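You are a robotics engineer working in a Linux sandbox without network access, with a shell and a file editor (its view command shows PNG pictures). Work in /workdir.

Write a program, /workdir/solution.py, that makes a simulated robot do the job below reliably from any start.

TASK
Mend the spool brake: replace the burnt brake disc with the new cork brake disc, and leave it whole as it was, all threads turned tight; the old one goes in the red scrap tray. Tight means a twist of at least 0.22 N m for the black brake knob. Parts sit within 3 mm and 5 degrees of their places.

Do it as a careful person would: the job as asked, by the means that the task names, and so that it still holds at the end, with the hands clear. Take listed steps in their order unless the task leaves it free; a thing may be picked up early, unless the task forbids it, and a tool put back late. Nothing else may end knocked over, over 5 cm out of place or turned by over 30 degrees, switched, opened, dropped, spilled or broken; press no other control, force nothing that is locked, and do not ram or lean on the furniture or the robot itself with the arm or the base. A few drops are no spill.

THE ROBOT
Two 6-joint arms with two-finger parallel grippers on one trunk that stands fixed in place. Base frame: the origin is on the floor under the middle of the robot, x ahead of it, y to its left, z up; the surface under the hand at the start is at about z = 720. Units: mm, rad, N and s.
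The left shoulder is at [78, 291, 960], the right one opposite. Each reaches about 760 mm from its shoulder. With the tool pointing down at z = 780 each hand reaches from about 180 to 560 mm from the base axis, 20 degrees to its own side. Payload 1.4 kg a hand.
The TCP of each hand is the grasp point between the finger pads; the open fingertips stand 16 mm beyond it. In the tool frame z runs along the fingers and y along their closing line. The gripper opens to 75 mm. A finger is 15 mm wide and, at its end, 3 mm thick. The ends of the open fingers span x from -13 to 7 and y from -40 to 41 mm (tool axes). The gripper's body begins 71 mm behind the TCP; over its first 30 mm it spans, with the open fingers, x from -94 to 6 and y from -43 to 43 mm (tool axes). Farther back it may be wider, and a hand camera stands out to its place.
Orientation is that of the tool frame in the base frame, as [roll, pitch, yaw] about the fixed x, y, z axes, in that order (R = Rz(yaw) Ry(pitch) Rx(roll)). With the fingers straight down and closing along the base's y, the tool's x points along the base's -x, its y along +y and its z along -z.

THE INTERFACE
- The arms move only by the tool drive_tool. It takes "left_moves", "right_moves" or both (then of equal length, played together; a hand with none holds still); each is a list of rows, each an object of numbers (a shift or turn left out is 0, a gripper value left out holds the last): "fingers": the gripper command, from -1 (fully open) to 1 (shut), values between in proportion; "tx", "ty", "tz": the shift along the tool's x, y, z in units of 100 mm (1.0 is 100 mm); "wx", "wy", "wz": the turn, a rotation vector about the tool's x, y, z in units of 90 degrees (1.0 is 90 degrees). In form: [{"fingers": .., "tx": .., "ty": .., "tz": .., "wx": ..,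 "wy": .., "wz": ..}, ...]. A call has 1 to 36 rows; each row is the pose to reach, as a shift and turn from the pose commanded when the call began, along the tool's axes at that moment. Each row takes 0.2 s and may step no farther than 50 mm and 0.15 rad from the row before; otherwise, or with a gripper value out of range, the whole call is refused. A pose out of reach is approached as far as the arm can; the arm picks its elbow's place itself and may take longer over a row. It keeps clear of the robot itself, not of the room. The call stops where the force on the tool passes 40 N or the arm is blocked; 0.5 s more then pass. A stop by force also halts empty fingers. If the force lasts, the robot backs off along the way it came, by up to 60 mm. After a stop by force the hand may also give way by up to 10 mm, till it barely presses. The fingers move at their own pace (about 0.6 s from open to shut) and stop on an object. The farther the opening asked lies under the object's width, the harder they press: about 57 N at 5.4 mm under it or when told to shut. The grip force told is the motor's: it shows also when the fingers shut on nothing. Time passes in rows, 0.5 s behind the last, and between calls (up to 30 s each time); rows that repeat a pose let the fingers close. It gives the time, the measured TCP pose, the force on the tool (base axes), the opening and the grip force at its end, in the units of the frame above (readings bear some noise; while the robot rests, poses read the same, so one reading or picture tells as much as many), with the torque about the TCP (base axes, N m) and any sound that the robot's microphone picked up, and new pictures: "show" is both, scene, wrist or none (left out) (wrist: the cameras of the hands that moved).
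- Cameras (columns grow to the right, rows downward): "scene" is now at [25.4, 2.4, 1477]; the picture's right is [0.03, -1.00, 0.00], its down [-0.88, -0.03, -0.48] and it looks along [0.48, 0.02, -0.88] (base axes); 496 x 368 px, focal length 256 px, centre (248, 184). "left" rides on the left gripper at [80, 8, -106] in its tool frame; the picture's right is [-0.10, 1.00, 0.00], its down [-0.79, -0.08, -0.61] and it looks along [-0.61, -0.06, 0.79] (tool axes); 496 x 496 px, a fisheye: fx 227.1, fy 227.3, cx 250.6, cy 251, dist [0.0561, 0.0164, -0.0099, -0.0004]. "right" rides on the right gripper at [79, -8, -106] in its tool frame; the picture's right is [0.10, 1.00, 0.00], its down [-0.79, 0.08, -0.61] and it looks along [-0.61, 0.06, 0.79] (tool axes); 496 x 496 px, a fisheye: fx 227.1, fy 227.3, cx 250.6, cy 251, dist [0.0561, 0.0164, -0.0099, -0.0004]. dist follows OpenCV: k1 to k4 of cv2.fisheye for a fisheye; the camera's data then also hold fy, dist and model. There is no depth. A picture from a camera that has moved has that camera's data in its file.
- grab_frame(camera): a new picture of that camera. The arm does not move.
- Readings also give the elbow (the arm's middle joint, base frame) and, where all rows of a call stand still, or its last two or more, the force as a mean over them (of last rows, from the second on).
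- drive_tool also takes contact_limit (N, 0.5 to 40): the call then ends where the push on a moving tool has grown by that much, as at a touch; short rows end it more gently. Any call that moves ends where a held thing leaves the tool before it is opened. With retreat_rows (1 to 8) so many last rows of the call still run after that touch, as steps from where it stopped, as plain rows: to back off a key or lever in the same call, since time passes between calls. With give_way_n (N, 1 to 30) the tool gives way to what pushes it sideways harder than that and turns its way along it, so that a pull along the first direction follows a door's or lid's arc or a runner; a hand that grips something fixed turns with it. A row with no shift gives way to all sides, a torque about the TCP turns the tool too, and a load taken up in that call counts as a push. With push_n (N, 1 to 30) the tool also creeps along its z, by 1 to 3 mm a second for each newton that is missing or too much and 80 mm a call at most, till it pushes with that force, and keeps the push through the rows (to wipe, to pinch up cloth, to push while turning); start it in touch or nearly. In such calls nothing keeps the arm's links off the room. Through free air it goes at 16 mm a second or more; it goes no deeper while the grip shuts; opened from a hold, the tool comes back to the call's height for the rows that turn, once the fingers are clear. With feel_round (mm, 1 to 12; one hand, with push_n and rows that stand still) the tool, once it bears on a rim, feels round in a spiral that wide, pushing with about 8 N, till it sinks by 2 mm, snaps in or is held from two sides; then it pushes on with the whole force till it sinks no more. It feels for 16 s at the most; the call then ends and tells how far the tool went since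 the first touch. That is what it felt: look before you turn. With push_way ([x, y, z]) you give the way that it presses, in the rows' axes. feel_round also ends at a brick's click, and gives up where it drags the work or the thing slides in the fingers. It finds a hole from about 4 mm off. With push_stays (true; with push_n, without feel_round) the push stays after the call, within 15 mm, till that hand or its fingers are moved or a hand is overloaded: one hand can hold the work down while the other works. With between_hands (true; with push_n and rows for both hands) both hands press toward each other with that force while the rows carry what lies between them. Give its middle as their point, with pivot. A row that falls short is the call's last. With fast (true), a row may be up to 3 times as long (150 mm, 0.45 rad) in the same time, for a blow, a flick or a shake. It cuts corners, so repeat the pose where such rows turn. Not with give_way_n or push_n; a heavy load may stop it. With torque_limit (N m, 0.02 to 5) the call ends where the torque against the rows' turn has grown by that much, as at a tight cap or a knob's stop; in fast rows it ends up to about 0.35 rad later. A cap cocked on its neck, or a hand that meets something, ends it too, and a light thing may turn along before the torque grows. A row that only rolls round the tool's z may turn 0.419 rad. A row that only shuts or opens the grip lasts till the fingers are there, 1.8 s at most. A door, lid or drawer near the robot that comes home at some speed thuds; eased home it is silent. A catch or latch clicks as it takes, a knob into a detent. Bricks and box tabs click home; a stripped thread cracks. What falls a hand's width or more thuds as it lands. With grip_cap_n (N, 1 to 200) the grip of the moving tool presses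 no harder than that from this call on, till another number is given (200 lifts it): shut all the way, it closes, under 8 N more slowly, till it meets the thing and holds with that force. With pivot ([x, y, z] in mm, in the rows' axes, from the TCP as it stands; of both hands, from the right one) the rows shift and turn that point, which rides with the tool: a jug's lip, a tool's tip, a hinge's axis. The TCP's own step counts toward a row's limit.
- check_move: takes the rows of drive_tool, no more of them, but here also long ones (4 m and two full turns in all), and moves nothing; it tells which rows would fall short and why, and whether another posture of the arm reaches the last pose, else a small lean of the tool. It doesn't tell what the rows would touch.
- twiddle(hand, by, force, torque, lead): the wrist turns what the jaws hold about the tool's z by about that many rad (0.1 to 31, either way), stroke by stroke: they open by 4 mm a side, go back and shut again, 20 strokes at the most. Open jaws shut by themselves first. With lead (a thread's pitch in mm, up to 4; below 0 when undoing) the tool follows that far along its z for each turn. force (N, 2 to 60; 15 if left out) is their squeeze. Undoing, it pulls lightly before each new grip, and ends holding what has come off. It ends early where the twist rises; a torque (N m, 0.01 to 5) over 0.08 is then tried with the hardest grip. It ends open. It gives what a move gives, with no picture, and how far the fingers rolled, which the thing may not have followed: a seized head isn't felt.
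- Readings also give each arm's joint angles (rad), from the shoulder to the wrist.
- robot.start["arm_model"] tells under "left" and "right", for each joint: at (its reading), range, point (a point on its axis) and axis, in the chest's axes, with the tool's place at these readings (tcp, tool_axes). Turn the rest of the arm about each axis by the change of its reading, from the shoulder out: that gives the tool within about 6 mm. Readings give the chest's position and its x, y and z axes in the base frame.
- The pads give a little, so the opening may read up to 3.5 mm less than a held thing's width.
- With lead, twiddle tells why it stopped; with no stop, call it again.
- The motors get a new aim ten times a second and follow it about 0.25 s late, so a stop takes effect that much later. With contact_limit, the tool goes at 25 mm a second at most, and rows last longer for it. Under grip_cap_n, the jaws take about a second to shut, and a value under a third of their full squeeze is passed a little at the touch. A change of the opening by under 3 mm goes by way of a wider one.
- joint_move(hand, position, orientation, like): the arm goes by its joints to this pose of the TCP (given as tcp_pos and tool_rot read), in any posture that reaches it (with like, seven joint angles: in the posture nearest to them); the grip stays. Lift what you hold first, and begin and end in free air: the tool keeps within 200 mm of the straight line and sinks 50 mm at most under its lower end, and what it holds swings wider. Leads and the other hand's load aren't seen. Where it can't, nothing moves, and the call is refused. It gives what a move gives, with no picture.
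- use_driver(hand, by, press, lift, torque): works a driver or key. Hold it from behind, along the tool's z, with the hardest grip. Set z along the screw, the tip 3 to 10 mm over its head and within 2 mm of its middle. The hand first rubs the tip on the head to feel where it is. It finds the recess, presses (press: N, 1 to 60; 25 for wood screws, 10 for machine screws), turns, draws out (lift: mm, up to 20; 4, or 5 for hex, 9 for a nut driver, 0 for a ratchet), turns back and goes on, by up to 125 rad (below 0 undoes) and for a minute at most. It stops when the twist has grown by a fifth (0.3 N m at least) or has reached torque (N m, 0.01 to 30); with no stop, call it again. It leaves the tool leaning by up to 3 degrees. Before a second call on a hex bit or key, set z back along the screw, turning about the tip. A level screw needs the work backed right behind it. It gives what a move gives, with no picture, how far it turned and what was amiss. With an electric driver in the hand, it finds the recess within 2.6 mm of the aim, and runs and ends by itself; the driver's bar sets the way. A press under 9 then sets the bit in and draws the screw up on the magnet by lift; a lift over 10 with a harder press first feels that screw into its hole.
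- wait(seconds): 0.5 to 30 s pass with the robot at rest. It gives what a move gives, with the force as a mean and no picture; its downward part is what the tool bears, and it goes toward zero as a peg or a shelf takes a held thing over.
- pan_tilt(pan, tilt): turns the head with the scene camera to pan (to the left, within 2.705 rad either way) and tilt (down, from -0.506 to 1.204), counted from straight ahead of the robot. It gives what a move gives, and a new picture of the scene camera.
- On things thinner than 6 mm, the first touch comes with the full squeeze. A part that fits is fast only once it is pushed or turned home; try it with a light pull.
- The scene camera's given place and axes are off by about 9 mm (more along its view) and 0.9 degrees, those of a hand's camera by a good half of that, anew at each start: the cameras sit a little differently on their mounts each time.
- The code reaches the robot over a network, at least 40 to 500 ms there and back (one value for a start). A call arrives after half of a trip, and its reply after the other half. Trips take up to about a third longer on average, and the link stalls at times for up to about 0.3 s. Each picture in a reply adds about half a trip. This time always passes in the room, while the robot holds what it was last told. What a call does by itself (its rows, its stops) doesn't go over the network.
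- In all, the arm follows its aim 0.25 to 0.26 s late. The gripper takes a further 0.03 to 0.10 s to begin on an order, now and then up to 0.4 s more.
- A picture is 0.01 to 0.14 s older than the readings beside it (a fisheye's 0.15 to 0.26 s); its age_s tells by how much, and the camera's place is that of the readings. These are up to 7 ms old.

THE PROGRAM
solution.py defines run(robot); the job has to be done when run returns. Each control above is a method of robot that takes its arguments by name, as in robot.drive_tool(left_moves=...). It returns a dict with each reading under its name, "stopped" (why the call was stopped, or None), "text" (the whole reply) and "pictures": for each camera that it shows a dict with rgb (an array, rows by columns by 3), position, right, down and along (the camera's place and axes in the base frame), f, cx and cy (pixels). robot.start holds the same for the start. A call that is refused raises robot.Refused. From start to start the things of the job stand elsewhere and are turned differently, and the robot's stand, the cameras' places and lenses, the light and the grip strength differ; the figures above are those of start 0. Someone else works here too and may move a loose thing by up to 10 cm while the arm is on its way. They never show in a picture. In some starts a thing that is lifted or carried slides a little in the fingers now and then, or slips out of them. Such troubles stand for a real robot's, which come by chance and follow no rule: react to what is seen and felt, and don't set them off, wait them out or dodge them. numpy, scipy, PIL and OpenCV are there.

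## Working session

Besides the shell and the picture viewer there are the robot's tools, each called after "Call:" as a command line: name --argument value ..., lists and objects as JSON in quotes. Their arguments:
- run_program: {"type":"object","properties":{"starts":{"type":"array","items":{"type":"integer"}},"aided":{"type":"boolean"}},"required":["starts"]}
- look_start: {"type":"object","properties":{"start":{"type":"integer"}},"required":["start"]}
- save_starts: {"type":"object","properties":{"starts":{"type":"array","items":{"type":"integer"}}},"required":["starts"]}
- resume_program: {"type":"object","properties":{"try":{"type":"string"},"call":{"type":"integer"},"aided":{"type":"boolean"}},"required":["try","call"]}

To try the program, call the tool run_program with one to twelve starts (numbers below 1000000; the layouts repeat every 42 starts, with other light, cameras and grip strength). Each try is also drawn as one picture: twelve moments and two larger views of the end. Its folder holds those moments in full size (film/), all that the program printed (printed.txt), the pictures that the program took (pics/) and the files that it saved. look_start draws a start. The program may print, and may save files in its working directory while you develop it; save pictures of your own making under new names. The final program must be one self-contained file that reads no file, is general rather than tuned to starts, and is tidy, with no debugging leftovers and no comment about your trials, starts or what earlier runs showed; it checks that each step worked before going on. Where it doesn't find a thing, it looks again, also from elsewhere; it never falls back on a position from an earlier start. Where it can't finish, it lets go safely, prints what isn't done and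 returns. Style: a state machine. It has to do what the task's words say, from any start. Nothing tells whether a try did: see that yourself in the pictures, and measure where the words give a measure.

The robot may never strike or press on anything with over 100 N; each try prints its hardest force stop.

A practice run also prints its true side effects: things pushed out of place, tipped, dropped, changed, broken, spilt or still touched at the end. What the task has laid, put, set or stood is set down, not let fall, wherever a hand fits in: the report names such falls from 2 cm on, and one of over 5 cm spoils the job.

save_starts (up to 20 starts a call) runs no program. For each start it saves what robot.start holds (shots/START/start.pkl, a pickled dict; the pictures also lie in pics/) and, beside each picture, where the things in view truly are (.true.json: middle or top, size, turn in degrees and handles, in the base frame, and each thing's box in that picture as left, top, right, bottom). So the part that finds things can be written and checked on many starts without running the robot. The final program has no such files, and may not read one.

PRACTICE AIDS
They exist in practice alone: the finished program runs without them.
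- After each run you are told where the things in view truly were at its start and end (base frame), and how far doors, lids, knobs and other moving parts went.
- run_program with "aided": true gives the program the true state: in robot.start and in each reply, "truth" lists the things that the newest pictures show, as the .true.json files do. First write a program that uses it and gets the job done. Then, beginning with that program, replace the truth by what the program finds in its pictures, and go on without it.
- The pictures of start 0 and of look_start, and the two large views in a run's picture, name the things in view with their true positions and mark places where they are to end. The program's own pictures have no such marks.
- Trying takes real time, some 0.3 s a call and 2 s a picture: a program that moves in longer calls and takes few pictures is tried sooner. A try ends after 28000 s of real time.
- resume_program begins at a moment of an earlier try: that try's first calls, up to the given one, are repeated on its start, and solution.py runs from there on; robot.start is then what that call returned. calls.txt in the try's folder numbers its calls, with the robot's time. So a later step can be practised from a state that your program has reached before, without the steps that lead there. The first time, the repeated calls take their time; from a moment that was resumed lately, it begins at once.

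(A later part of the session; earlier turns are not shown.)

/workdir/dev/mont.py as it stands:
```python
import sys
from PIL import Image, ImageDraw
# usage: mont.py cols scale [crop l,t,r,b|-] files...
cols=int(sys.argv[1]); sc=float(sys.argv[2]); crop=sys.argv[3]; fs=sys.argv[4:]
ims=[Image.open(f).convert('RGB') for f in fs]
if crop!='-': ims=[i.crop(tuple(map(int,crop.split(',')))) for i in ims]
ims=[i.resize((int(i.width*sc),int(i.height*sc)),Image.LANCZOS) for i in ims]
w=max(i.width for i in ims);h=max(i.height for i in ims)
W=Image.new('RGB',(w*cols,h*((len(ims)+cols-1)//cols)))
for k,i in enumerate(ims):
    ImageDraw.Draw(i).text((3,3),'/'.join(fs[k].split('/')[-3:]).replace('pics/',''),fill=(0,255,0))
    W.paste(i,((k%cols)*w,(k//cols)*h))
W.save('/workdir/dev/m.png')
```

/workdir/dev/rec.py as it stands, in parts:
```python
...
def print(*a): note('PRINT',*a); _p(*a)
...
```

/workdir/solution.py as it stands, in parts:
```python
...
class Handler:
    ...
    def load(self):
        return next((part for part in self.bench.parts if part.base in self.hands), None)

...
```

```bash
cd /workdir && sed -n 1003,1480p solution.py
```

```text
def cheapest(options):
    return min((option for option in options if option is not None and option.cost < MOST_COST),
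               key=lambda option: option.cost, default=None)


class Planner:
    """Weighs the ways of handling one part: the hand should lean little and touch nothing."""

    def __init__(self, bench, part):
        self.bench, self.part = bench, part
        self.heights = bench.heights(part)
        self.points = hand_points(OPEN)

    def intrusion(self, frame):
        """The cost of what the hand would touch or come close to."""
        depths = self.bench.depths(self.heights, carry(frame, self.points))
        tips = 3 * (depths - max(3 - self.part.low, 0))
        return 0.5 * np.maximum(np.where(self.points[:, 2] > 0, tips, depths + 8), 0).sum()

    def posture(self, hand, hold, places):
        """The best of these (cost, pose) places and a heading there, or None."""
        options = []
        for cost, frame in places:
            swing = SWING if self.part is self.bench.knob and self.bench.on_axis(frame) else 0.0
            for veer in VEERS:
                yaw = hand.bearing(frame) + veer
                grasps = [grasp(frame, yaw + side, hold) for side in {-swing, 0.0, swing}]
                rim = frame[:3, 3] - [self.part.radius, 0, 0]
                price = (cost + 0.1 * abs(veer) / DEG + max(map(self.intrusion, grasps))
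                         + 15 * hand.is_blind(grasp(frame, yaw, hold), rim))
                options.append((Posture(price, frame, yaw), grasps))
        best = None
        for posture, grasps in sorted(options, key=lambda option: option[0].cost):
            if best and posture.cost >= best.cost:
                break
            strain = max(map(hand.strain, grasps))
            best = cheapest([best, posture._replace(cost=posture.cost + strain)])
        return best

    def route(self, hands, source, places):
        """The best way to take the part and set it down at one of the places, or None."""
        best, least = None, min((cost for cost, _ in places), default=0)
        for lean in sorted(LEANS, key=lambda lean: abs(lean - EASY_LEAN)):
            hold = self.part.hold(lean)
            cost = 0.35 * abs(lean - EASY_LEAN) / DEG + 4 * (lean > 32 * DEG)
            for hand in hands:
                take = self.posture(hand, hold, [(cost, source)])
                if take is None or best and take.cost + least >= best.cost:
                    continue
                give = self.posture(hand, hold, places)
                if give is not None:
                    best = cheapest([best, Route(take.cost + give.cost, hand, hold, take, give)])
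        return best

    def relays(self, hands, places):
        """Spots on the table from which the part can be taken on to one of the places."""
        onward = [(cost, frame, self.route(hands, frame, places))
                  for cost, frame in self.bench.spots(self.part)]
        return [(cost + route.cost, frame) for cost, frame, route in onward if route]

    def safe_level(self, hand, start, goal, hold):
        """The lowest height at which the hand, with what it holds, can pass between two poses."""
        points = self.points
        if hold is not None:
            rims = self.part.rims()[0][::4]
            points = np.vstack([points, carry(hold, rims), carry(hold, rims / 2), hold[:3, 3]])

        def level(frame):
            depth = self.bench.depths(self.heights, carry(frame, points)).max()
            return frame[2, 3] + max(depth + 18, hand.platform_depth(frame) + 10)

        return max(map(level, [start] + line(start, goal, 10.0, 0.06)))


# ---------------------------------------------------------------- handling the parts

# How far a part's pose may be off, along and about its own axes.
LYING = [5, 5, 5, 0.03, 0.03]
SPOTTED = [8, 8, 10, 0.05, 0.05]
SEATED = [0.3, 0.3, 5, 0.005, 0.005]
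HELD = [4, 1, 4, 0.04, 0.06]
SLID = [9, 1, 9, 0.06, 0.25]


def around(point):
    """A point, and a ring of points about it."""
    return [point] + [point + 160 * heading(angle) for angle in np.arange(6) * 60 * DEG]


class Handler:
    """Picks parts up and sets them down, with one hand at work and the other at rest."""

    def __init__(self, robot):
        self.robot, self.bench = robot, Bench()
        self.hands = [Hand(robot, "left"), Hand(robot, "right")]
        self.hand = None
        self.loose = False      # the held part has slid too far to be fitted as it is

    @property
    def load(self):
        return next((part for part in self.bench.parts if part.base in self.hands), None)

    # ------------------------------------------------------------ moving

    def rest(self):
        """Takes the working hand out of the way."""
        hand = self.hand
        if hand is not None:
            porch = hand.porch(hand.aim)
            level = Planner(self.bench, None).safe_level(hand, hand.aim, porch, None)
            clear = raised(hand.aim, np.clip(level - hand.aim[2, 3], 0, 90))
            hand.go(clear, porch, hand.rest_pose(), step=45, opening=OPEN)
        self.hand = None

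    def employ(self, hand):
        """Makes this the working hand; the first time, it takes its bearings from the stand."""
        if hand is not self.hand and not hand.corrected:
            point = self.bench.stand.frame[:3, 3]
            if hand.distance(point) < 640:
                self.finds_stand(self.travel(hand, hand.lookout(point), opening=OPEN))

    def travel(self, hand, goal, **options):
        """Takes the hand over everything in its way, as low as it can, and returns its view."""
        start, stations = hand.aim, []
        if hand is not self.hand:
            self.rest()
            start = hand.porch(goal)
            stations, self.hand = [start], hand
        load = self.load
        level = Planner(self.bench, load).safe_level(hand, start, goal, load and load.local)
        stations += [raised(frame, level - frame[2, 3]) for frame in (start, goal)
                     if level > frame[2, 3]]
        return hand.look(*stations, goal, **options)

    def home_in(self, target, observe, within, tries):
        """Steers the hand by sight to where target() wants it; returns the shift still missing.

        It always arrives from above, as the joints' friction then holds it back by the same."""
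        hand = self.hand
        for _ in range(tries):
            goal = hand.steer(target())
            above = [raised(goal, 12)] if hand.aim[2, 3] < goal[2, 3] + 7 else []
            observe(hand.look(*above, goal, step=8))
            miss, angle = target()[:3, 3] - hand.frame[:3, 3], gap(hand.frame, target())[1]
            if np.linalg.norm(miss * [1, 1, 0.7]) < within and angle < within * DEG:
                break
        return miss

    # ------------------------------------------------------------ seeing

    def finds_stand(self, view):
        """Corrects the hand's pose by the stand or, where that has been moved, the stand's."""
        hand, stand = self.hand, self.bench.stand
        seen = fit_stand(view, stand.frame)
        if seen is None:
            rough = stand.find(view, stand.frame[:3, 3], 140)
            seen = None if rough is None else fit_stand(view, rough)
        if seen is None:
            return False
        seen = min((seen @ pose(axes=turn(k * 90 * DEG * UP)) for k in range(4)),
                   key=lambda each: gap(view.frame @ each, stand.frame)[1])
        found = levelled(view.frame @ seen, TABLE)
        distance, angle = gap(found, stand.frame)
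        if distance > (18 if hand.corrected else 60) or angle > (6 if hand.corrected else 10) * DEG:
            stand.frame = found
        view.frame = stand.frame @ inverse(seen)
        hand.correct(view.frame)
        for other in self.hands:
            if not other.corrected:
                other.offset = hand.offset * [1, 1, 0]
        return True

    def sight_stand(self, view):
        if not self.finds_stand(view):
            raise Trouble("the stand is not in sight")

    def finds_tray(self, view):
        """Brings up to date where the tray stands, if the view shows its outline."""
        tray = self.bench.tray
        guesses, rough = [tray.frame], tray.find(view, tray.frame[:3, 3], 130, tray.height - 4)
        if rough is not None:
            guesses += [pose(rough[:3, 3], tray.frame[:3, :3]), rough]
        fits = [fit_slab(view, guess, (tray.half, tray.height, 2.0), view.redless(), 5)
                for guess in guesses]
        for seen, support in sorted(fits, key=lambda fit: -fit[1].sum()):
            if support.sum() >= 24 and tray.fills(view, view.frame @ seen):
                tray.frame = levelled(view.frame @ seen, TABLE)
                return True
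        return False

    def sight_tray(self, view):
        """Finds the tray, from other places too if the view does not show it."""
        for point in around(self.bench.tray.frame[:3, 3]):
            if self.finds_tray(view):
                return
            view = self.travel(self.hand, self.hand.lookout(point))
            self.sight_load(view)
        raise Trouble("the scrap tray is not to be found")

    def spot_part(self, view, part, middle, half):
        """The part's pose where a view shows it within a square, or None."""
        fits = [fit_part(view, part, pose(point), SPOTTED)
                for point in part_candidates(view, part, middle, half)]
        fits = [fit for fit in fits if self.bench.may_lie(part, fit[0][:3, 3])]
        frame, quality = max(fits, key=lambda fit: fit[1], default=(None, 0))
        return frame if quality > 0.7 else None

    def sight_part(self, part, view):
        """Brings up to date where a part lies as seen from the working hand."""
        if part.base is self.bench.stand:
            self.sight_stand(view)
            return
        frame, quality = fit_part(view, part, part.frame, LYING)
        if quality < 0.7:
            spotted = self.spot_part(view, part, part.frame[:3, 3], 130)
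            if spotted is not None or quality < 0.35 or gap(frame, part.frame)[0] > 4:
                frame = spotted
        if frame is None:
            part.lose()
            raise Trouble(f"the {part.name} is not where it was")
        part.put(None, frame)

    def sight_load(self, view):
        """Checks that the hand still holds its part, and sees how that sits in the fingers now."""
        part, hand = self.load, self.hand
        self.check_grip(part)
        (frame, quality), enough = fit_part(view, part, part.frame, HELD), 0.65
        for drop in np.arange(0, part.height - part.low + 4, 10):
            if quality < (enough if drop else 0.8):
                guess = raised(part.frame, -drop)
                slid, better = fit_part(view, part, guess, SLID, (24, 16, 10, 6, 3, 3))
                if better > max(quality + 0.1, 0.55):
                    frame, quality, enough = slid, better, 0.55
        if quality > enough:
            part.put(hand, frame)
            self.loose |= not part.is_well_held()
        part.hide(view)
        return quality > 0.45

    def sight_both(self, view):
        """Sees the held part and the stand, and checks that the hold will do for fitting it."""
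        if not self.sight_load(view) or self.loose:
            self.loose = True
            raise Trouble(f"the {self.load.name} does not sit well in the fingers")
        self.sight_stand(view)

    def grips(self, part):
        return part.squeeze + 3 < self.hand.width < part.width + 5

    def check_grip(self, part):
        if not self.grips(part):
            raise Trouble(f"the {part.name} is not between the fingers")

    def is_seated(self, part, view, slack=0.0):
        """Whether a view shows the part on the spindle, on its seat or within a slack over it."""
        seat = raised(self.bench.seat(part), slack / 2)
        frame, quality = fit_part(view, part, seat, SEATED)
        return quality > 0.55 and gap(frame, seat)[0] < 3.5 + slack / 2

    def is_on_stand(self, part, view):
        return self.is_seated(part, view, THREAD_LENGTH if part is self.bench.knob else 0.0)

    def check_on_top(self, part, view):
        """Checks that a part shows on the stand; if not, what belongs over it is in doubt."""
        if not self.is_on_stand(part, view):
            for doubted in self.bench.parts[:self.bench.parts.index(part)] or [part]:
                doubted.lose()
            raise Trouble(f"the {part.name} does not show on the stand")

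    # ------------------------------------------------------------ taking

    def places(self, part, base):
        """Where a part may be set down on the stand, in the tray or (None) on the table."""
        bench = self.bench
        if base is bench.stand:
            return [(0.0, bench.seat(part))]
        if base is bench.tray:
            return [(0.15 * np.hypot(x, y), base.frame @ pose([x, y, base.face]))
                    for x in (0, -12, 12) for y in (0, -25, 25)]
        kept = []
        if bench.hub.base is bench.stand and bench.cork.base is None:
            route = self.plan(bench.cork, bench.stand, self.hands)
            if route and not bench.on_axis(route.give.frame):
                kept.append((bench.cork, route.give.frame))
            if part is not bench.hub:
                spots = bench.spots(bench.hub, kept)
                route = Planner(bench, bench.hub).route(self.hands, bench.hub.frame, spots)
                kept += [(bench.hub, route.give.frame)] if route else []
        return bench.spots(part, kept)

    def plan(self, part, base, hands):
        """The best route to one of the part's places or, failing that, to a spot on the way."""
        planner, places = Planner(self.bench, part), self.places(part, base)
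        route = planner.route(hands, part.frame, places)
        if route is None and base is not None:
            route = planner.route(hands, part.frame, planner.relays(self.hands, places))
        return route

    def hover(self, part, route):
        """The pose from which the hand looks at a part before it takes it."""
        top = part.frame[2, 3] + part.height
        if self.bench.on_axis(part.frame):
            top = max(top, TABLE + SPINDLE_TOP)
        return raised(grasp(part.frame, route.take.yaw, route.hold),
                      top + 28 - part.frame[2, 3] - part.low)

    def approach(self, part, base):
        """Brings an open hand over the part, in a posture that will also do for setting it down."""
        route, fitted = self.plan(part, base, self.hands), part.base is self.bench.stand
        for _ in range(4):
            if route is None:
                raise Trouble(f"no hand can take the {part.name} there")
            hand = route.hand
            if not fitted:
                self.employ(hand)
            view = self.travel(hand, self.hover(part, route), opening=OPEN)
            self.sight_part(part, view)
            route = self.plan(part, base, [hand]) or self.plan(part, base, self.hands)
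            if route is not None and route.hand is hand:
                distance, angle = gap(hand.frame, self.hover(part, route))
                if distance < 22 and angle < 15 * DEG:
                    if fitted:
                        self.check_on_top(part, view)
                    return route
        raise Trouble(f"the hand does not get over the {part.name}")

    def straddle(self, part, route, rise=0.0):
        """Lowers the open fingers round the part."""
        def target(height):
            return lambda: raised(grasp(part.frame, route.take.yaw, route.hold), rise + height)

        def observe(view):
            self.sight_part(part, view)

        miss = self.home_in(target(part.height - part.low + 8 - rise), observe, 4, 3)
        if np.linalg.norm(miss) < 6:
            miss = self.home_in(target(0), observe, 2.0, 4)
        if np.linalg.norm(miss[:2]) > 3.5 or not -5.5 < miss[2] < 3:
            raise Trouble(f"the fingers do not get round the {part.name}")

    def fetch(self, part, base):
        """Picks the part up and lifts it clear."""
        route = self.approach(part, base)
        hand, threaded = self.hand, self.bench.on_axis(part.frame)
        propped = threaded or self.bench.board.beyond(part.frame[:3, 3]) < 0
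        self.straddle(part, route, 0.0 if propped else max(-part.low, 0))
        lift = TABLE + SPINDLE_TOP + 20 - part.frame[2, 3] if threaded else 30
        hand.go(opening=part.squeeze)
        self.check_grip(part)
        between = carry(inverse(hand.frame), part.frame[:3, 3]) * [1, 0, 1]
        part.put(hand, hand.frame @ pose(between, route.hold[:3, :3]))
        self.loose = False
        goal = raised(hand.aim, max(lift, 30) + 4)
        self.sight_load(hand.look(goal, step=8))
        if goal[2, 3] - hand.frame[2, 3] > 20:
            raise Trouble(f"the {part.name} does not come up")

    # ------------------------------------------------------------ setting down

    def bring(self, part, base, fit=None):
        """Takes a part to the stand, the tray or (None) the table, or one leg of the way.

        One that sits loose goes by way of the table, where it is taken anew."""
        if self.load is not part:
            self.fetch(part, base)
        planner, places = Planner(self.bench, part), self.places(part, base)
        give = planner.posture(self.hand, part.local, places)
        if base is not None and (give is None or base is self.bench.stand and self.loose):
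            base = None
            give = planner.posture(self.hand, part.local, planner.relays(self.hands, places))
        if give is None:
            raise Trouble(f"there is no place for the {part.name}")
        if base is self.bench.stand:
            over = self.on_spindle(part, give.yaw, SPINDLE_TOP + 20)
            self.sight_both(self.travel(self.hand, over))
            if gap(over, self.on_spindle(part, give.yaw, SPINDLE_TOP + 20))[0] < 30:
                (fit or self.slide_on)(part, give.yaw)
        else:
            self.set_down(part, base, give)

    def let_go(self, part, base, frame):
        """Opens the fingers, draws them off upward and returns the view from there."""
        hand = self.hand
        hand.go(raised(hand.aim, max(hand.frame[2, 3] - hand.aim[2, 3], 0)))
        hand.go(opening=min(part.width + 20, OPEN))
        part.put(base, frame)
        top = TABLE + SPINDLE_TOP if self.bench.on_axis(frame) else frame[2, 3]
        rise = max(top - frame[2, 3] - 16, part.height) - part.low + 28
        return hand.look(raised(hand.aim, rise), step=12)

    def carry_over(self, part, give):
        """Brings the held part over a place and returns the view from there."""
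        view = self.travel(self.hand, raised(grasp(give.frame, give.yaw, part.local), 45))
        self.sight_load(view)
        return view

    def set_down(self, part, base, give):
        """Sets the held part down in the tray or (None) on the table, and looks where it lies."""
        hand, bench = self.hand, self.bench
        view = self.carry_over(part, give)
        if base is bench.tray:
            self.sight_tray(view)
            give = Planner(bench, part).posture(hand, part.local, self.places(part, base))
            if give is None:
                raise Trouble("the hand does not reach into the scrap tray")
            self.carry_over(part, give)
        elif not bench.is_free(view, give.frame[:3, 3], part):
            raise Trouble(f"the place for the {part.name} is taken")
        under = min(part.low, 0)
        low = hand.steer(raised(grasp(give.frame, give.yaw, part.local), -under - 9))
        hand.go(raised(low, hand.aim[2, 3] - low[2, 3]), low, step=8)
        self.check_grip(part)
        view = self.let_go(part, None, pose(part.frame[:3, 3] + under * UP))
        self.sight_part(part, view)
        if base is bench.tray:
            part.hide(view)
            self.finds_tray(view)
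            if base.beyond(part.frame[:3, 3]) < -20:
                part.put(base, part.frame)

    def on_spindle(self, part, yaw, height):
        """The hand's pose with the held part on the spindle's axis, at a height over the table."""
        return grasp(raised(self.bench.stand.frame, height), yaw, part.local)

    def line_up(self, part, yaw, height, within):
        miss = self.home_in(lambda: self.on_spindle(part, yaw, height), self.sight_both, within, 4)
        if np.linalg.norm(miss[:2]) > 3:
            raise Trouble(f"the {part.name} does not line up with the spindle")

    def lower(self, part, yaw):
        """Slides the held part down the spindle, step by step.

        At the shoulder under the thread and wherever it sticks, it is wiggled with a light push."""
        hand, sticking, lag = self.hand, 0, self.hand.lag
        for _ in range(16):
            height = part.frame[2, 3] - TABLE
            if height - part.seat < (6 if sticking > 1 else 2.5):
                return
            if sticking > 4:
                break
            effort = sticking + (-4 < height - SHOULDER <= 10)
            floor = SHOULDER + 4 if height - SHOULDER > 10 else part.seat - 4
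            depth = max(height - (8 + 3 * effort if effort else 20), floor - 2 * sticking)
            goal = hand.steer(self.on_spindle(part, yaw, depth), lag)
            wiggle = [swung(shifted(goal, min(2 + 2.5 * effort, 12) * heading(angle)),
                            part.frame[:3, 3], 0.1 * np.sin(angle) * UP)
                      for angle in np.arange(6 if effort else 0) * 60 * DEG]
            view = hand.look(*wiggle, goal, step=8)
            if sticking:
                self.sight_load(view)
            else:
                self.check_grip(part)
                part.hide(view)
            self.finds_stand(view)
            progress = (height + TABLE - part.frame[2, 3]) / (height - depth)
            sticking = sticking + 1 if progress < 0.45 else 0
            if progress > 0.8:
                lag = hand.lag
        raise Trouble(f"the {part.name} does not slide down the spindle")

    def slide_on(self, part, yaw):
        """Lowers the held part along the spindle and leaves it on its seat."""
        bench = self.bench
        self.line_up(part, yaw, SPINDLE_TOP + 10, 2.0)
        self.lower(part, yaw)
        view = self.let_go(part, bench.stand, bench.seat(part))
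        self.sight_stand(view)
        if not self.is_seated(part, view):
            part.lose()
            raise Trouble(f"the {part.name} is not on its seat")


# ---------------------------------------------------------------- turning the knob

STROKE_OPENING = 60.0
GRIP_HEIGHT = 77.0          # the knob's underside over the table, halfway up its thread
STOP_TWIST, FULL_TWIST = 0.3, 0.5
```

```bash
cd /workdir && cat > dev/h1.py <<'EOF'
import glob,pickle,numpy as np
rows=[]
for d in sorted(glob.glob('/workdir/runs/02[4-7]_start*')):
    try: L=pickle.load(open(d+'/log.pkl','rb'))
    except Exception as e: continue
    T={};T0=None
    for e in L:
        for t in e['r'].get('truth') or []: T[t['name']]=t
        if T0 is None and 'black brake knob' in T: T0=dict(T)
    if 'black brake knob' not in T: continue
    k,s=T['black brake knob'],T['orange spindle stand']
    out=open(d+'/out.txt').read().split('\n')
    w=[l for l in out if 'wrench' in l]
    print(d[-14:], 'z %.2f'%k['centre'][2], 'z0 %.2f'%T0['black brake knob']['centre'][2],'rel yaw %.0f'%(((k['yaw']-s['yaw'])+180)%360-180), len(w), w[-1][8:] if w else '')
print(k)
EOF
python3 dev/h1.py; grep -n "THREAD_LENGTH\s*[,=]\|SPINDLE_TOP.*=" solution.py | head
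```

```text
/024_start1035 z 804.00 z0 804.00 rel yaw 97 1    wrench True [15. -7. 53.]
s/025_start126 z 804.00 z0 804.00 rel yaw 67 1    wrench True [32. -4. 52.]
s/025_start127 z 804.00 z0 804.00 rel yaw 35 1    wrench True [ 13. -10.  51.]
s/025_start128 z 804.00 z0 804.00 rel yaw 56 1    wrench True [33. 20. 54.]
s/025_start129 z 804.00 z0 804.00 rel yaw 13 1    wrench True [29. 10. 55.]
s/025_start130 z 804.00 z0 804.00 rel yaw 54 1    wrench True [17. 20. 53.]
s/025_start131 z 804.00 z0 804.00 rel yaw 62 1    wrench True [36. 18. 55.]
s/025_start132 z 804.00 z0 804.00 rel yaw 55 1    wrench True [ 31. -12.  59.]
s/025_start133 z 804.00 z0 804.00 rel yaw 58 1    wrench True [42. 27. 57.]
s/025_start134 z 732.00 z0 804.00 rel yaw -54 0 
s/025_start135 z 804.00 z0 804.00 rel yaw 50 1    wrench True [  2. -23.  52.]
s/025_start136 z 804.00 z0 804.00 rel yaw 49 1    wrench True [29. 19. 53.]
s/025_start137 z 804.00 z0 804.00 rel yaw 85 1    wrench True [-14. -13.  51.]
/026_start1035 z 804.00 z0 804.00 rel yaw -13 1    wrench True [ 22. -10.  52.]
s/026_start121 z 804.00 z0 804.00 rel yaw 47 1    wrench True [28.  8. 58.]
s/026_start123 z 804.00 z0 804.00 rel yaw 49 1    wrench True [23. 15. 54.]
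s/026_start127 z 804.00 z0 804.00 rel yaw 56 1    wrench True [  4. -14.  53.]
s/026_start128 z 804.00 z0 804.00 rel yaw 32 1    wrench True [28. 23. 61.]
s/026_start134 z 804.00 z0 804.00 rel yaw 56 1    wrench True [ 5. -4. 55.]
s/026_start138 z 804.00 z0 804.00 rel yaw 62 1    wrench True [47.  3. 53.]
s/026_start139 z 804.00 z0 804.00 rel yaw 67 1    wrench True [ 23. -15.  57.]
s/026_start140 z 804.00 z0 804.00 rel yaw 50 1    wrench True [17. 19. 52.]
s/026_start141 z 804.00 z0 804.00 rel yaw 51 1    wrench True [43. 13. 53.]
s/026_start142 z 804.00 z0 804.00 rel yaw 54 1    wrench True [15. -2. 53.]
s/026_start143 z 804.00 z0 804.00 rel yaw 54 1    wrench True [13.  1. 54.]
s/027_start144 z 804.00 z0 804.00 rel yaw 58 1    wrench True [31.  2. 59.]
s/027_start145 z 804.00 z0 804.00 rel yaw 14 1    wrench True [ 18. -11.  52.]
s/027_start146 z 804.00 z0 804.00 rel yaw 49 1    wrench True [17. 10. 50.]
s/027_start147 z 804.00 z0 804.00 rel yaw 59 1    wrench True [29. -8. 50.]
s/027_start148 z 804.00 z0 804.00 rel yaw 45 1    wrench True [18. 10. 56.]
s/027_start149 z 804.00 z0 804.00 rel yaw 61 1    wrench True [13. 23. 54.]
s/027_start150 z 804.00 z0 804.00 rel yaw 44 1    wrench True [  4. -19.  57.]
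s/027_start151 z 804.00 z0 804.00 rel yaw 54 1    wrench True [37. -5. 54.]
s/027_start152 z 804.00 z0 804.00 rel yaw 73 1    wrench True [ 35. -23.  53.]
s/027_start153 z 804.00 z0 804.00 rel yaw 59 1    wrench True [14. -6. 61.]
s/027_start154 z 804.00 z0 804.00 rel yaw 52 1    wrench True [15. 16. 57.]
s/027_start155 z 804.00 z0 804.00 rel yaw 61 1    wrench True [28. -2. 53.]
{'name': 'black brake knob', 'centre': [421.0, -89.0, 804.0], 'size': [44.0, 44.0, 24.0], 'yaw': -54.0, 'tilt': 0, 'foot_top_z': [792.0, 816.0]}
388:SPINDLE_TOP, THREAD_LENGTH, SHOULDER = 81.0, 10.0, 68.0
1579:            steps = strokes.stroke(SPINDLE_TOP - 9, 0.135 if attempt == 0 else 0.07)
```

```bash
cd /workdir && python3 dev/mont.py 8 0.4 - $(ls runs/031_start2017/pics/*.png | sed -n 15,70p) && echo ok
```

```text
ok
```

View /workdir/dev/m.png

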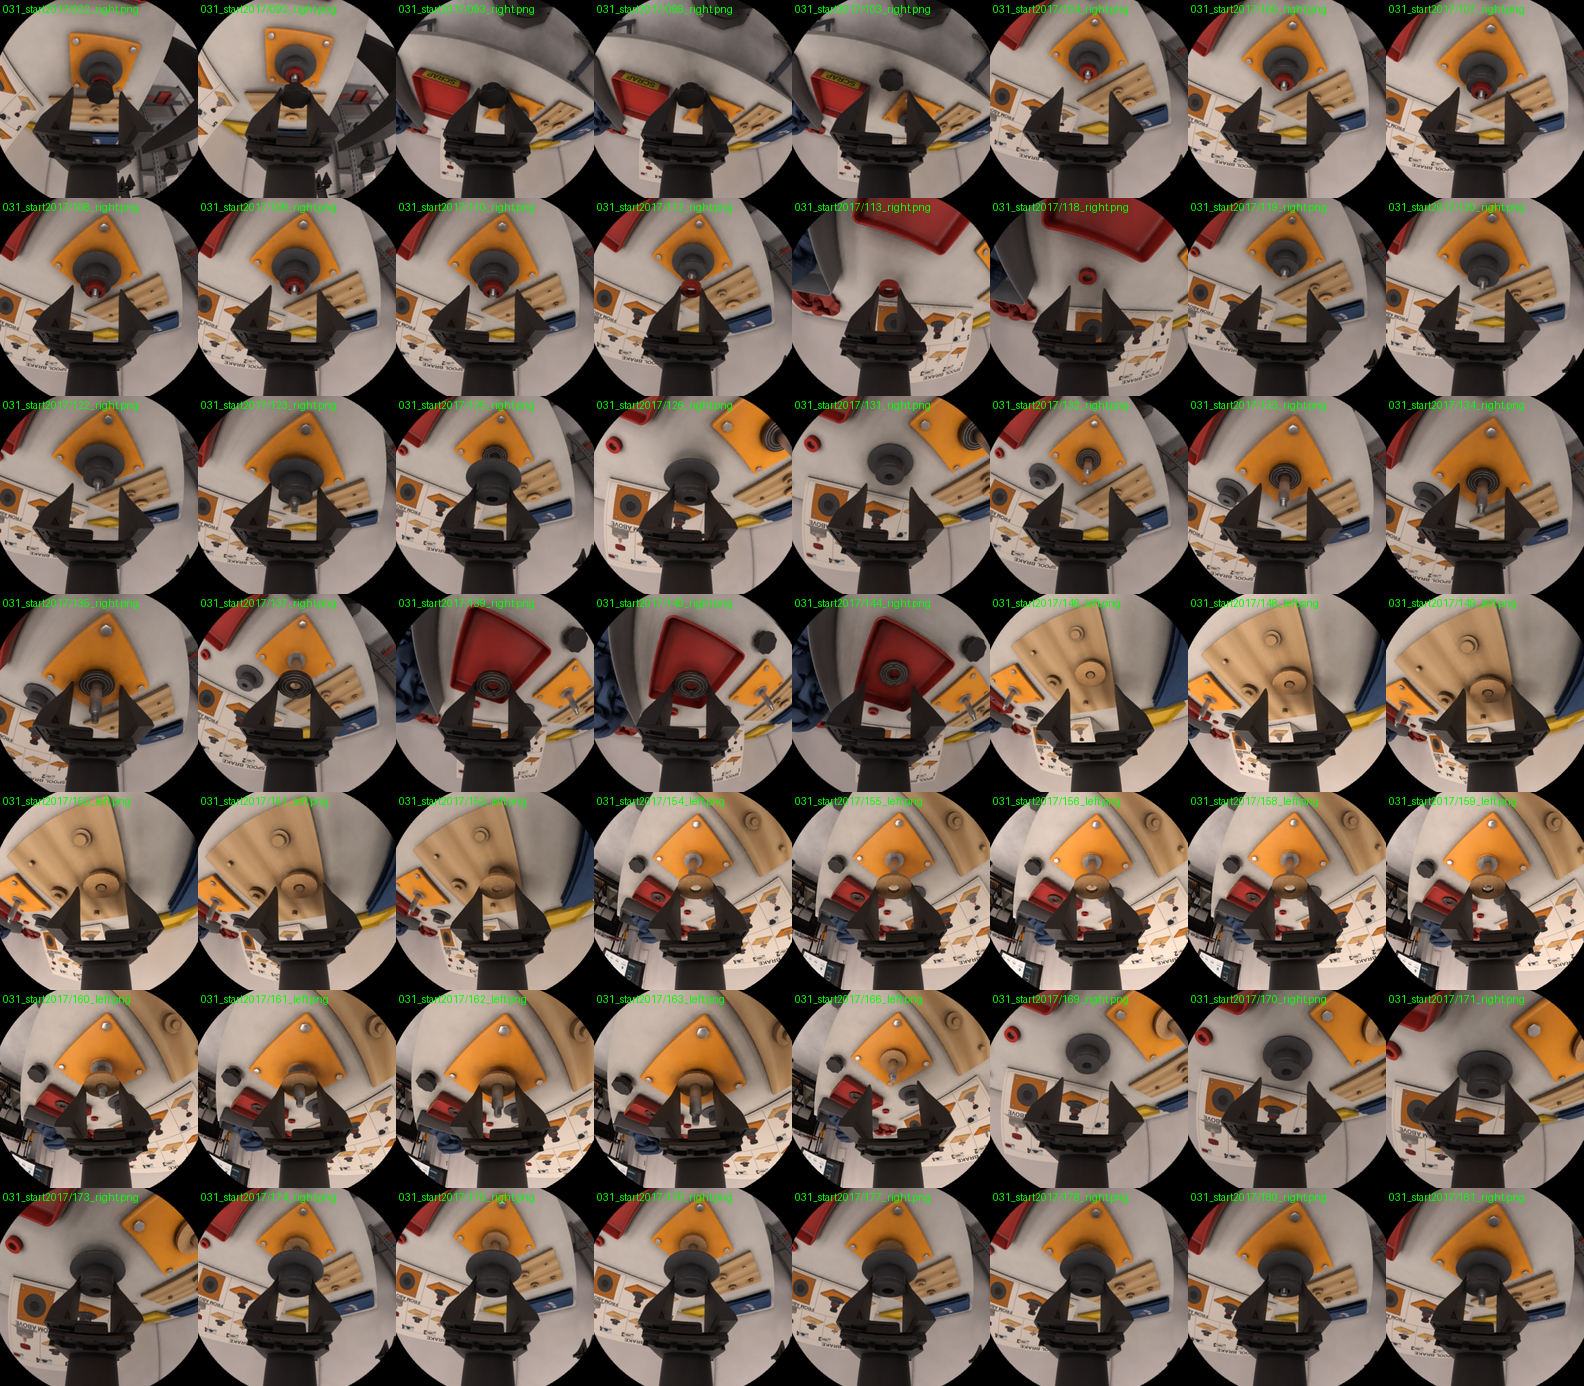

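```bash
cd /workdir && cat > dev/h2.py <<'EOF'
import glob,pickle,numpy as np,re
for d in sorted(glob.glob('/workdir/runs/02[6-7]_start*')):
    L=pickle.load(open(d+'/log.pkl','rb'))
    idx=[i for i,e in enumerate(L) if 'torque_limit' in e['kw']]
    side='left' if 'left_moves' in L[idx[0]]['kw'] else 'right'
    mz=lambda i:L[i]['r'][side+'_moment'][2]
    free=[mz(i) for i in idx[:-1]]
    print(d[-10:],side,len(idx),'free strokes: median %.2f max %.2f'%(np.median(free),max(free)),'| last',' '.join('%.2f'%mz(i) for i in range(idx[-1],len(L)-2)))
print(L[idx[-1]]['r']['text'])
EOF
python3 dev/h2.py
```

```text
_start1035 left 22 free strokes: median 0.07 max 0.13 | last -0.13 0.13 0.34 0.40 0.52 0.41 0.02
6_start121 right 22 free strokes: median 0.07 max 0.12 | last -0.15 0.14 0.31 0.35 0.44 0.49 0.58 0.57 0.07
6_start123 right 22 free strokes: median 0.08 max 0.11 | last -0.05 0.16 0.34 0.40 0.44 0.54 0.48 0.05
6_start127 left 22 free strokes: median 0.07 max 0.09 | last -0.06 0.15 0.29 0.36 0.40 0.53 0.47 0.02
6_start128 right 22 free strokes: median 0.07 max 0.11 | last -0.11 0.13 0.27 0.38 0.43 0.47 0.61 0.53 0.08
6_start134 left 22 free strokes: median 0.07 max 0.11 | last -0.10 0.12 0.30 0.45 0.42 0.47 0.55 0.51 0.03
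6_start138 left 22 free strokes: median 0.08 max 0.19 | last -0.14 0.10 0.28 0.36 0.42 0.48 0.53 0.50 0.03
6_start139 left 22 free strokes: median 0.09 max 0.15 | last -0.11 0.08 0.31 0.36 0.44 0.48 0.57 0.50 0.04
6_start140 right 22 free strokes: median 0.07 max 0.11 | last -0.18 0.16 0.29 0.40 0.47 0.52 0.48 0.04
6_start141 left 22 free strokes: median 0.08 max 0.14 | last -0.12 0.12 0.34 0.39 0.47 0.53 0.51 0.05
6_start142 right 22 free strokes: median 0.06 max 0.11 | last -0.14 0.10 0.27 0.33 0.46 0.47 0.53 0.52 0.05
6_start143 right 22 free strokes: median 0.06 max 0.10 | last -0.10 0.09 0.32 0.41 0.47 0.54 0.49 0.04
7_start144 left 22 free strokes: median 0.07 max 0.10 | last -0.09 0.14 0.33 0.34 0.47 0.48 0.59 0.56 0.00
7_start145 left 22 free strokes: median 0.07 max 0.10 | last -0.18 0.11 0.28 0.39 0.43 0.52 0.48 0.07
7_start146 right 22 free strokes: median 0.07 max 0.13 | last -0.18 0.12 0.36 0.38 0.43 0.50 0.49 0.01
7_start147 left 22 free strokes: median 0.06 max 0.14 | last -0.10 0.10 0.33 0.37 0.44 0.50 0.46 0.05
7_start148 right 22 free strokes: median 0.06 max 0.09 | last -0.07 0.16 0.26 0.34 0.45 0.48 0.56 0.50 0.02
7_start149 right 22 free strokes: median 0.06 max 0.09 | last -0.20 0.13 0.30 0.46 0.49 0.54 0.48 0.03
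7_start150 left 22 free strokes: median 0.06 max 0.09 | last -0.12 0.16 0.31 0.34 0.43 0.49 0.57 0.53 0.05
7_start151 left 22 free strokes: median 0.08 max 0.11 | last -0.18 0.09 0.32 0.40 0.46 0.54 0.50 0.04
7_start152 left 22 free strokes: median 0.07 max 0.11 | last -0.09 0.12 0.32 0.35 0.46 0.53 0.49 0.02
7_start153 left 22 free strokes: median 0.07 max 0.14 | last -0.18 0.10 0.38 0.39 0.36 0.50 0.61 0.55 0.04
7_start154 right 22 free strokes: median 0.07 max 0.09 | last -0.18 0.13 0.32 0.37 0.45 0.51 0.57 0.54 0.02
7_start155 right 22 free strokes: median 0.08 max 0.11 | last -0.10 0.10 0.32 0.40 0.44 0.53 0.51 0.07
clock: 694.0
left_tcp_pos: [252.4, 498.0, 988.6]
left_tool_rot: [-3.14, 0.202, -2.342]
left_ft_force: [-0.1, -0.6, -0.3]
left_moment: [-0.02, -0.02, 0.0]
left_width: 75.0
left_grip_force: 0.1
left_joint angles: [-0.801, -0.005, 0.0, 1.78, 1.164, 1.569, -0.002]
left_elbow: [74.8, 312.7, 1226.0]
right_tcp_pos: [424.7, -86.2, 819.0]
right_tool_rot: [-3.124, 0.222, -2.672]
right_ft_force: [-0.6, 0.7, 0.0]
right_moment: [-0.14, -0.09, -0.1]
right_width: 41.6
right_grip_force: 57.3
right_joint angles: [0.536, 0.667, 0.0, 1.571, 0.684, 1.604, 0.065]
right_elbow: [218.4, -204.0, 1163.5]
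right joints allow a turn about the tool's z of: [2.094, -2.094]
chest position: [-0.0, 0.1, 960.0]
chest axes: [[1.0, 0.0, 0.0], [0.0, 1.0, 0.0], [0.0, 0.0, 1.0]]
head pan, tilt: [0.0, 1.08]
stopped in row 7 (right hand): the torque grew by the amount asked; the commanded pose is now the measured one
```

```bash
cd /workdir && cat > solution.py <<'EOF'
def run(robot):
    print(robot.start["text"])
EOF
```

```text
(no output)
```

Call:
resume_program --try "031_start2017" --call 67 --aided true

```text
start 2017: the program ran to its end; ended at 289 s after 0 calls; force stops 0; side effects: brake knob is still touched; picture: runs/032_start2017/film.png
truly, at the start (base frame, mm): orange spindle stand middle [416.0, -15.0, 761.0], turned -98.0 degrees; new cork brake disc middle [432.0, 216.0, 745.0], turned -91.0 degrees; grey spool hub middle [416.0, -15.0, 762.0], turned -98.0 degrees; red spring bush middle [416.0, -15.0, 786.0], turned -98.0 degrees; black brake knob middle [416.0, -15.0, 804.0], turned -98.0 degrees; brake scrap top [421.0, -221.0, 724.0], turned -97.0 degrees; red scrap tray middle [421.0, -221.0, 735.0], turned -97.0 degrees; peg board middle [456.0, 172.0, 735.0], turned -91.0 degrees; blue work t-shirt middle [482.0, -442.0, 768.0]; grey laundry tray middle [460.0, -450.0, 750.0], turned 180.0 degrees
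truly, at the end (base frame, mm): orange spindle stand middle [416.0, -15.0, 761.0], turned -98.0 degrees; new cork brake disc middle [432.0, 216.0, 745.0], turned -91.0 degrees; grey spool hub middle [416.0, -15.0, 762.0], turned -98.0 degrees; red spring bush middle [416.0, -15.0, 786.0], turned -98.0 degrees; black brake knob middle [310.0, -114.0, 733.0], turned -174.0 degrees; brake scrap top [421.0, -221.0, 724.0], turned -97.0 degrees; red scrap tray middle [421.0, -221.0, 735.0], turned -97.0 degrees; peg board middle [456.0, 172.0, 735.0], turned -91.0 degrees; folded blue t-shirt middle [477.0, 518.0, 749.0], turned -89.0 degrees; folded blue t-shirt middle [482.0, 522.0, 729.0], turned -91.0 degrees; grey laundry tray middle [460.0, -450.0, 750.0], turned 180.0 degrees; blue work t-shirt middle [482.0, -442.0, 768.0]
clock: 288.4
left_tcp_pos: [249.1, 497.5, 989.2]
left_tool_rot: [-3.141, 0.201, -2.34]
left_ft_force: [-0.4, -0.7, -1.4]
left_mean force: [-0.15, -0.25, -0.33]
left_moment: [-0.03, 0.03, 0.05]
left_width: 74.9
left_grip_force: 0.1
left_joint angles: [-0.806, -0.012, 0.0, 1.787, 1.168, 1.571, -0.005]
left_elbow: [74.0, 310.0, 1226.2]
right_tcp_pos: [312.1, -110.6, 736.8]
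right_tool_rot: [3.14, 0.211, -2.894]
right_ft_force: [-1.4, 0.0, 7.8]
right_mean force: [-1.42, -0.82, 8.27]
right_moment: [0.11, 0.12, 0.01]
right_width: 41.7
right_grip_force: 54.8
right_joint angles: [0.634, 0.555, 0.0, 2.192, 0.197, 1.648, 0.377]
right_elbow: [187.9, -204.2, 1183.5]
right joints allow a turn about the tool's z of: [1.745, -2.618]
chest position: [-0.1, -0.1, 959.9]
chest axes: [[1.0, 0.0, 0.0001], [0.0, 1.0, 0.0], [-0.0001, 0.0, 1.0]]
head pan, tilt: [-0.002, 1.082]
```

Call:
resume_program --try "031_start2024" --call 243 --aided true

```text
start 2024: the program ran to its end; ended at 765 s after 0 calls; force stops 0; side effects: brake knob is still touched; picture: runs/033_start2024/film.png
truly, at the start (base frame, mm): orange spindle stand middle [522.0, 24.0, 761.0], turned -73.0 degrees; new cork brake disc middle [400.0, 268.0, 745.0], turned -92.0 degrees; grey spool hub middle [522.0, 24.0, 762.0], turned -73.0 degrees; black brake knob middle [522.0, 24.0, 804.0], turned -73.0 degrees; brake scrap top [398.0, -220.0, 724.0], turned -108.0 degrees; red scrap tray middle [398.0, -220.0, 735.0], turned -108.0 degrees; peg board middle [424.0, 224.0, 735.0], turned -92.0 degrees; blue work t-shirt middle [482.0, -442.0, 768.0]; grey laundry tray middle [460.0, -450.0, 750.0], turned 180.0 degrees
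truly, at the end (base frame, mm): orange spindle stand middle [523.0, 24.0, 761.0], turned -73.0 degrees; new cork brake disc middle [522.0, 23.0, 741.0], turned -118.0 degrees; grey spool hub middle [523.0, 24.0, 762.0], turned -73.0 degrees; black brake knob middle [523.0, 24.0, 804.0], turned -79.0 degrees; burnt brake disc middle [407.0, -227.0, 727.0], turned -69.0 degrees; brake scrap top [408.0, -227.0, 724.0], turned -108.0 degrees; peg board middle [424.0, 224.0, 735.0], turned -92.0 degrees; spool brake leaflet middle [782.0, 23.0, 853.0], turned -104.0 degrees; red scrap tray middle [408.0, -227.0, 735.0], turned -108.0 degrees; blue work t-shirt middle [482.0, -442.0, 768.0]; grey laundry tray middle [460.0, -450.0, 750.0], turned 180.0 degrees
clock: 765.3
left_tcp_pos: [521.6, 22.0, 820.5]
left_tool_rot: [-3.094, 0.529, 2.794]
left_ft_force: [2.2, -2.9, 1.3]
left_mean force: [2.25, -3.41, 0.64]
left_moment: [0.18, 0.19, 0.56]
left_width: 41.9
left_grip_force: 56.2
left_joint angles: [0.545, 0.846, 0.0, 1.309, 0.457, 1.621, 0.169]
left_elbow: [247.9, 187.5, 1134.0]
right_tcp_pos: [251.3, -498.0, 990.5]
right_tool_rot: [-3.136, 0.199, 2.347]
right_ft_force: [0.0, -0.3, 0.0]
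right_mean force: [0.47, 0.27, 0.03]
right_moment: [-0.01, 0.0, -0.01]
right_width: 74.9
right_grip_force: 0.0
right_joint angles: [-0.799, -0.003, 0.0, 1.772, 1.175, 1.574, -0.005]
right_elbow: [72.8, -315.8, 1222.5]
left joints allow a turn about the tool's z of: [2.094, -1.92]
chest position: [0.1, -0.2, 960.0]
chest axes: [[1.0, 0.0, 0.0], [0.0, 1.0, 0.0], [0.0, 0.0, 1.0]]
head pan, tilt: [0.002, 1.082]
```

```bash
cd /workdir && cp dev/solution_030.py solution.py && for d in $(ls -d runs/03[2-9]*); do echo == $d; cat $d/printed.txt; done
```

```text
== runs/032_start2017
clock: 288.4
left_tcp_pos: [249.1, 497.5, 989.2]
left_tool_rot: [-3.141, 0.201, -2.34]
left_ft_force: [-0.4, -0.7, -1.4]
left_mean force: [-0.15, -0.25, -0.33]
left_moment: [-0.03, 0.03, 0.05]
left_width: 74.9
left_grip_force: 0.1
left_joint angles: [-0.806, -0.012, 0.0, 1.787, 1.168, 1.571, -0.005]
left_elbow: [74.0, 310.0, 1226.2]
right_tcp_pos: [312.1, -110.6, 736.8]
right_tool_rot: [3.14, 0.211, -2.894]
right_ft_force: [-1.4, 0.0, 7.8]
right_mean force: [-1.42, -0.82, 8.27]
right_moment: [0.11, 0.12, 0.01]
right_width: 41.7
right_grip_force: 54.8
right_joint angles: [0.634, 0.555, 0.0, 2.192, 0.197, 1.648, 0.377]
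right_elbow: [187.9, -204.2, 1183.5]
right joints allow a turn about the tool's z of: [1.745, -2.618]
chest position: [-0.1, -0.1, 959.9]
chest axes: [[1.0, 0.0, 0.0001], [0.0, 1.0, 0.0], [-0.0001, 0.0, 1.0]]
head pan, tilt: [-0.002, 1.082]
== runs/033_start2024
clock: 765.3
left_tcp_pos: [521.6, 22.0, 820.5]
left_tool_rot: [-3.094, 0.529, 2.794]
left_ft_force: [2.2, -2.9, 1.3]
left_mean force: [2.25, -3.41, 0.64]
left_moment: [0.18, 0.19, 0.56]
left_width: 41.9
left_grip_force: 56.2
left_joint angles: [0.545, 0.846, 0.0, 1.309, 0.457, 1.621, 0.169]
left_elbow: [247.9, 187.5, 1134.0]
right_tcp_pos: [251.3, -498.0, 990.5]
right_tool_rot: [-3.136, 0.199, 2.347]
right_ft_force: [0.0, -0.3, 0.0]
right_mean force: [0.47, 0.27, 0.03]
right_moment: [-0.01, 0.0, -0.01]
right_width: 74.9
right_grip_force: 0.0
right_joint angles: [-0.799, -0.003, 0.0, 1.772, 1.175, 1.574, -0.005]
right_elbow: [72.8, -315.8, 1222.5]
left joints allow a turn about the tool's z of: [2.094, -1.92]
chest position: [0.1, -0.2, 960.0]
chest axes: [[1.0, 0.0, 0.0], [0.0, 1.0, 0.0], [0.0, 0.0, 1.0]]
head pan, tilt: [0.002, 1.082]
```

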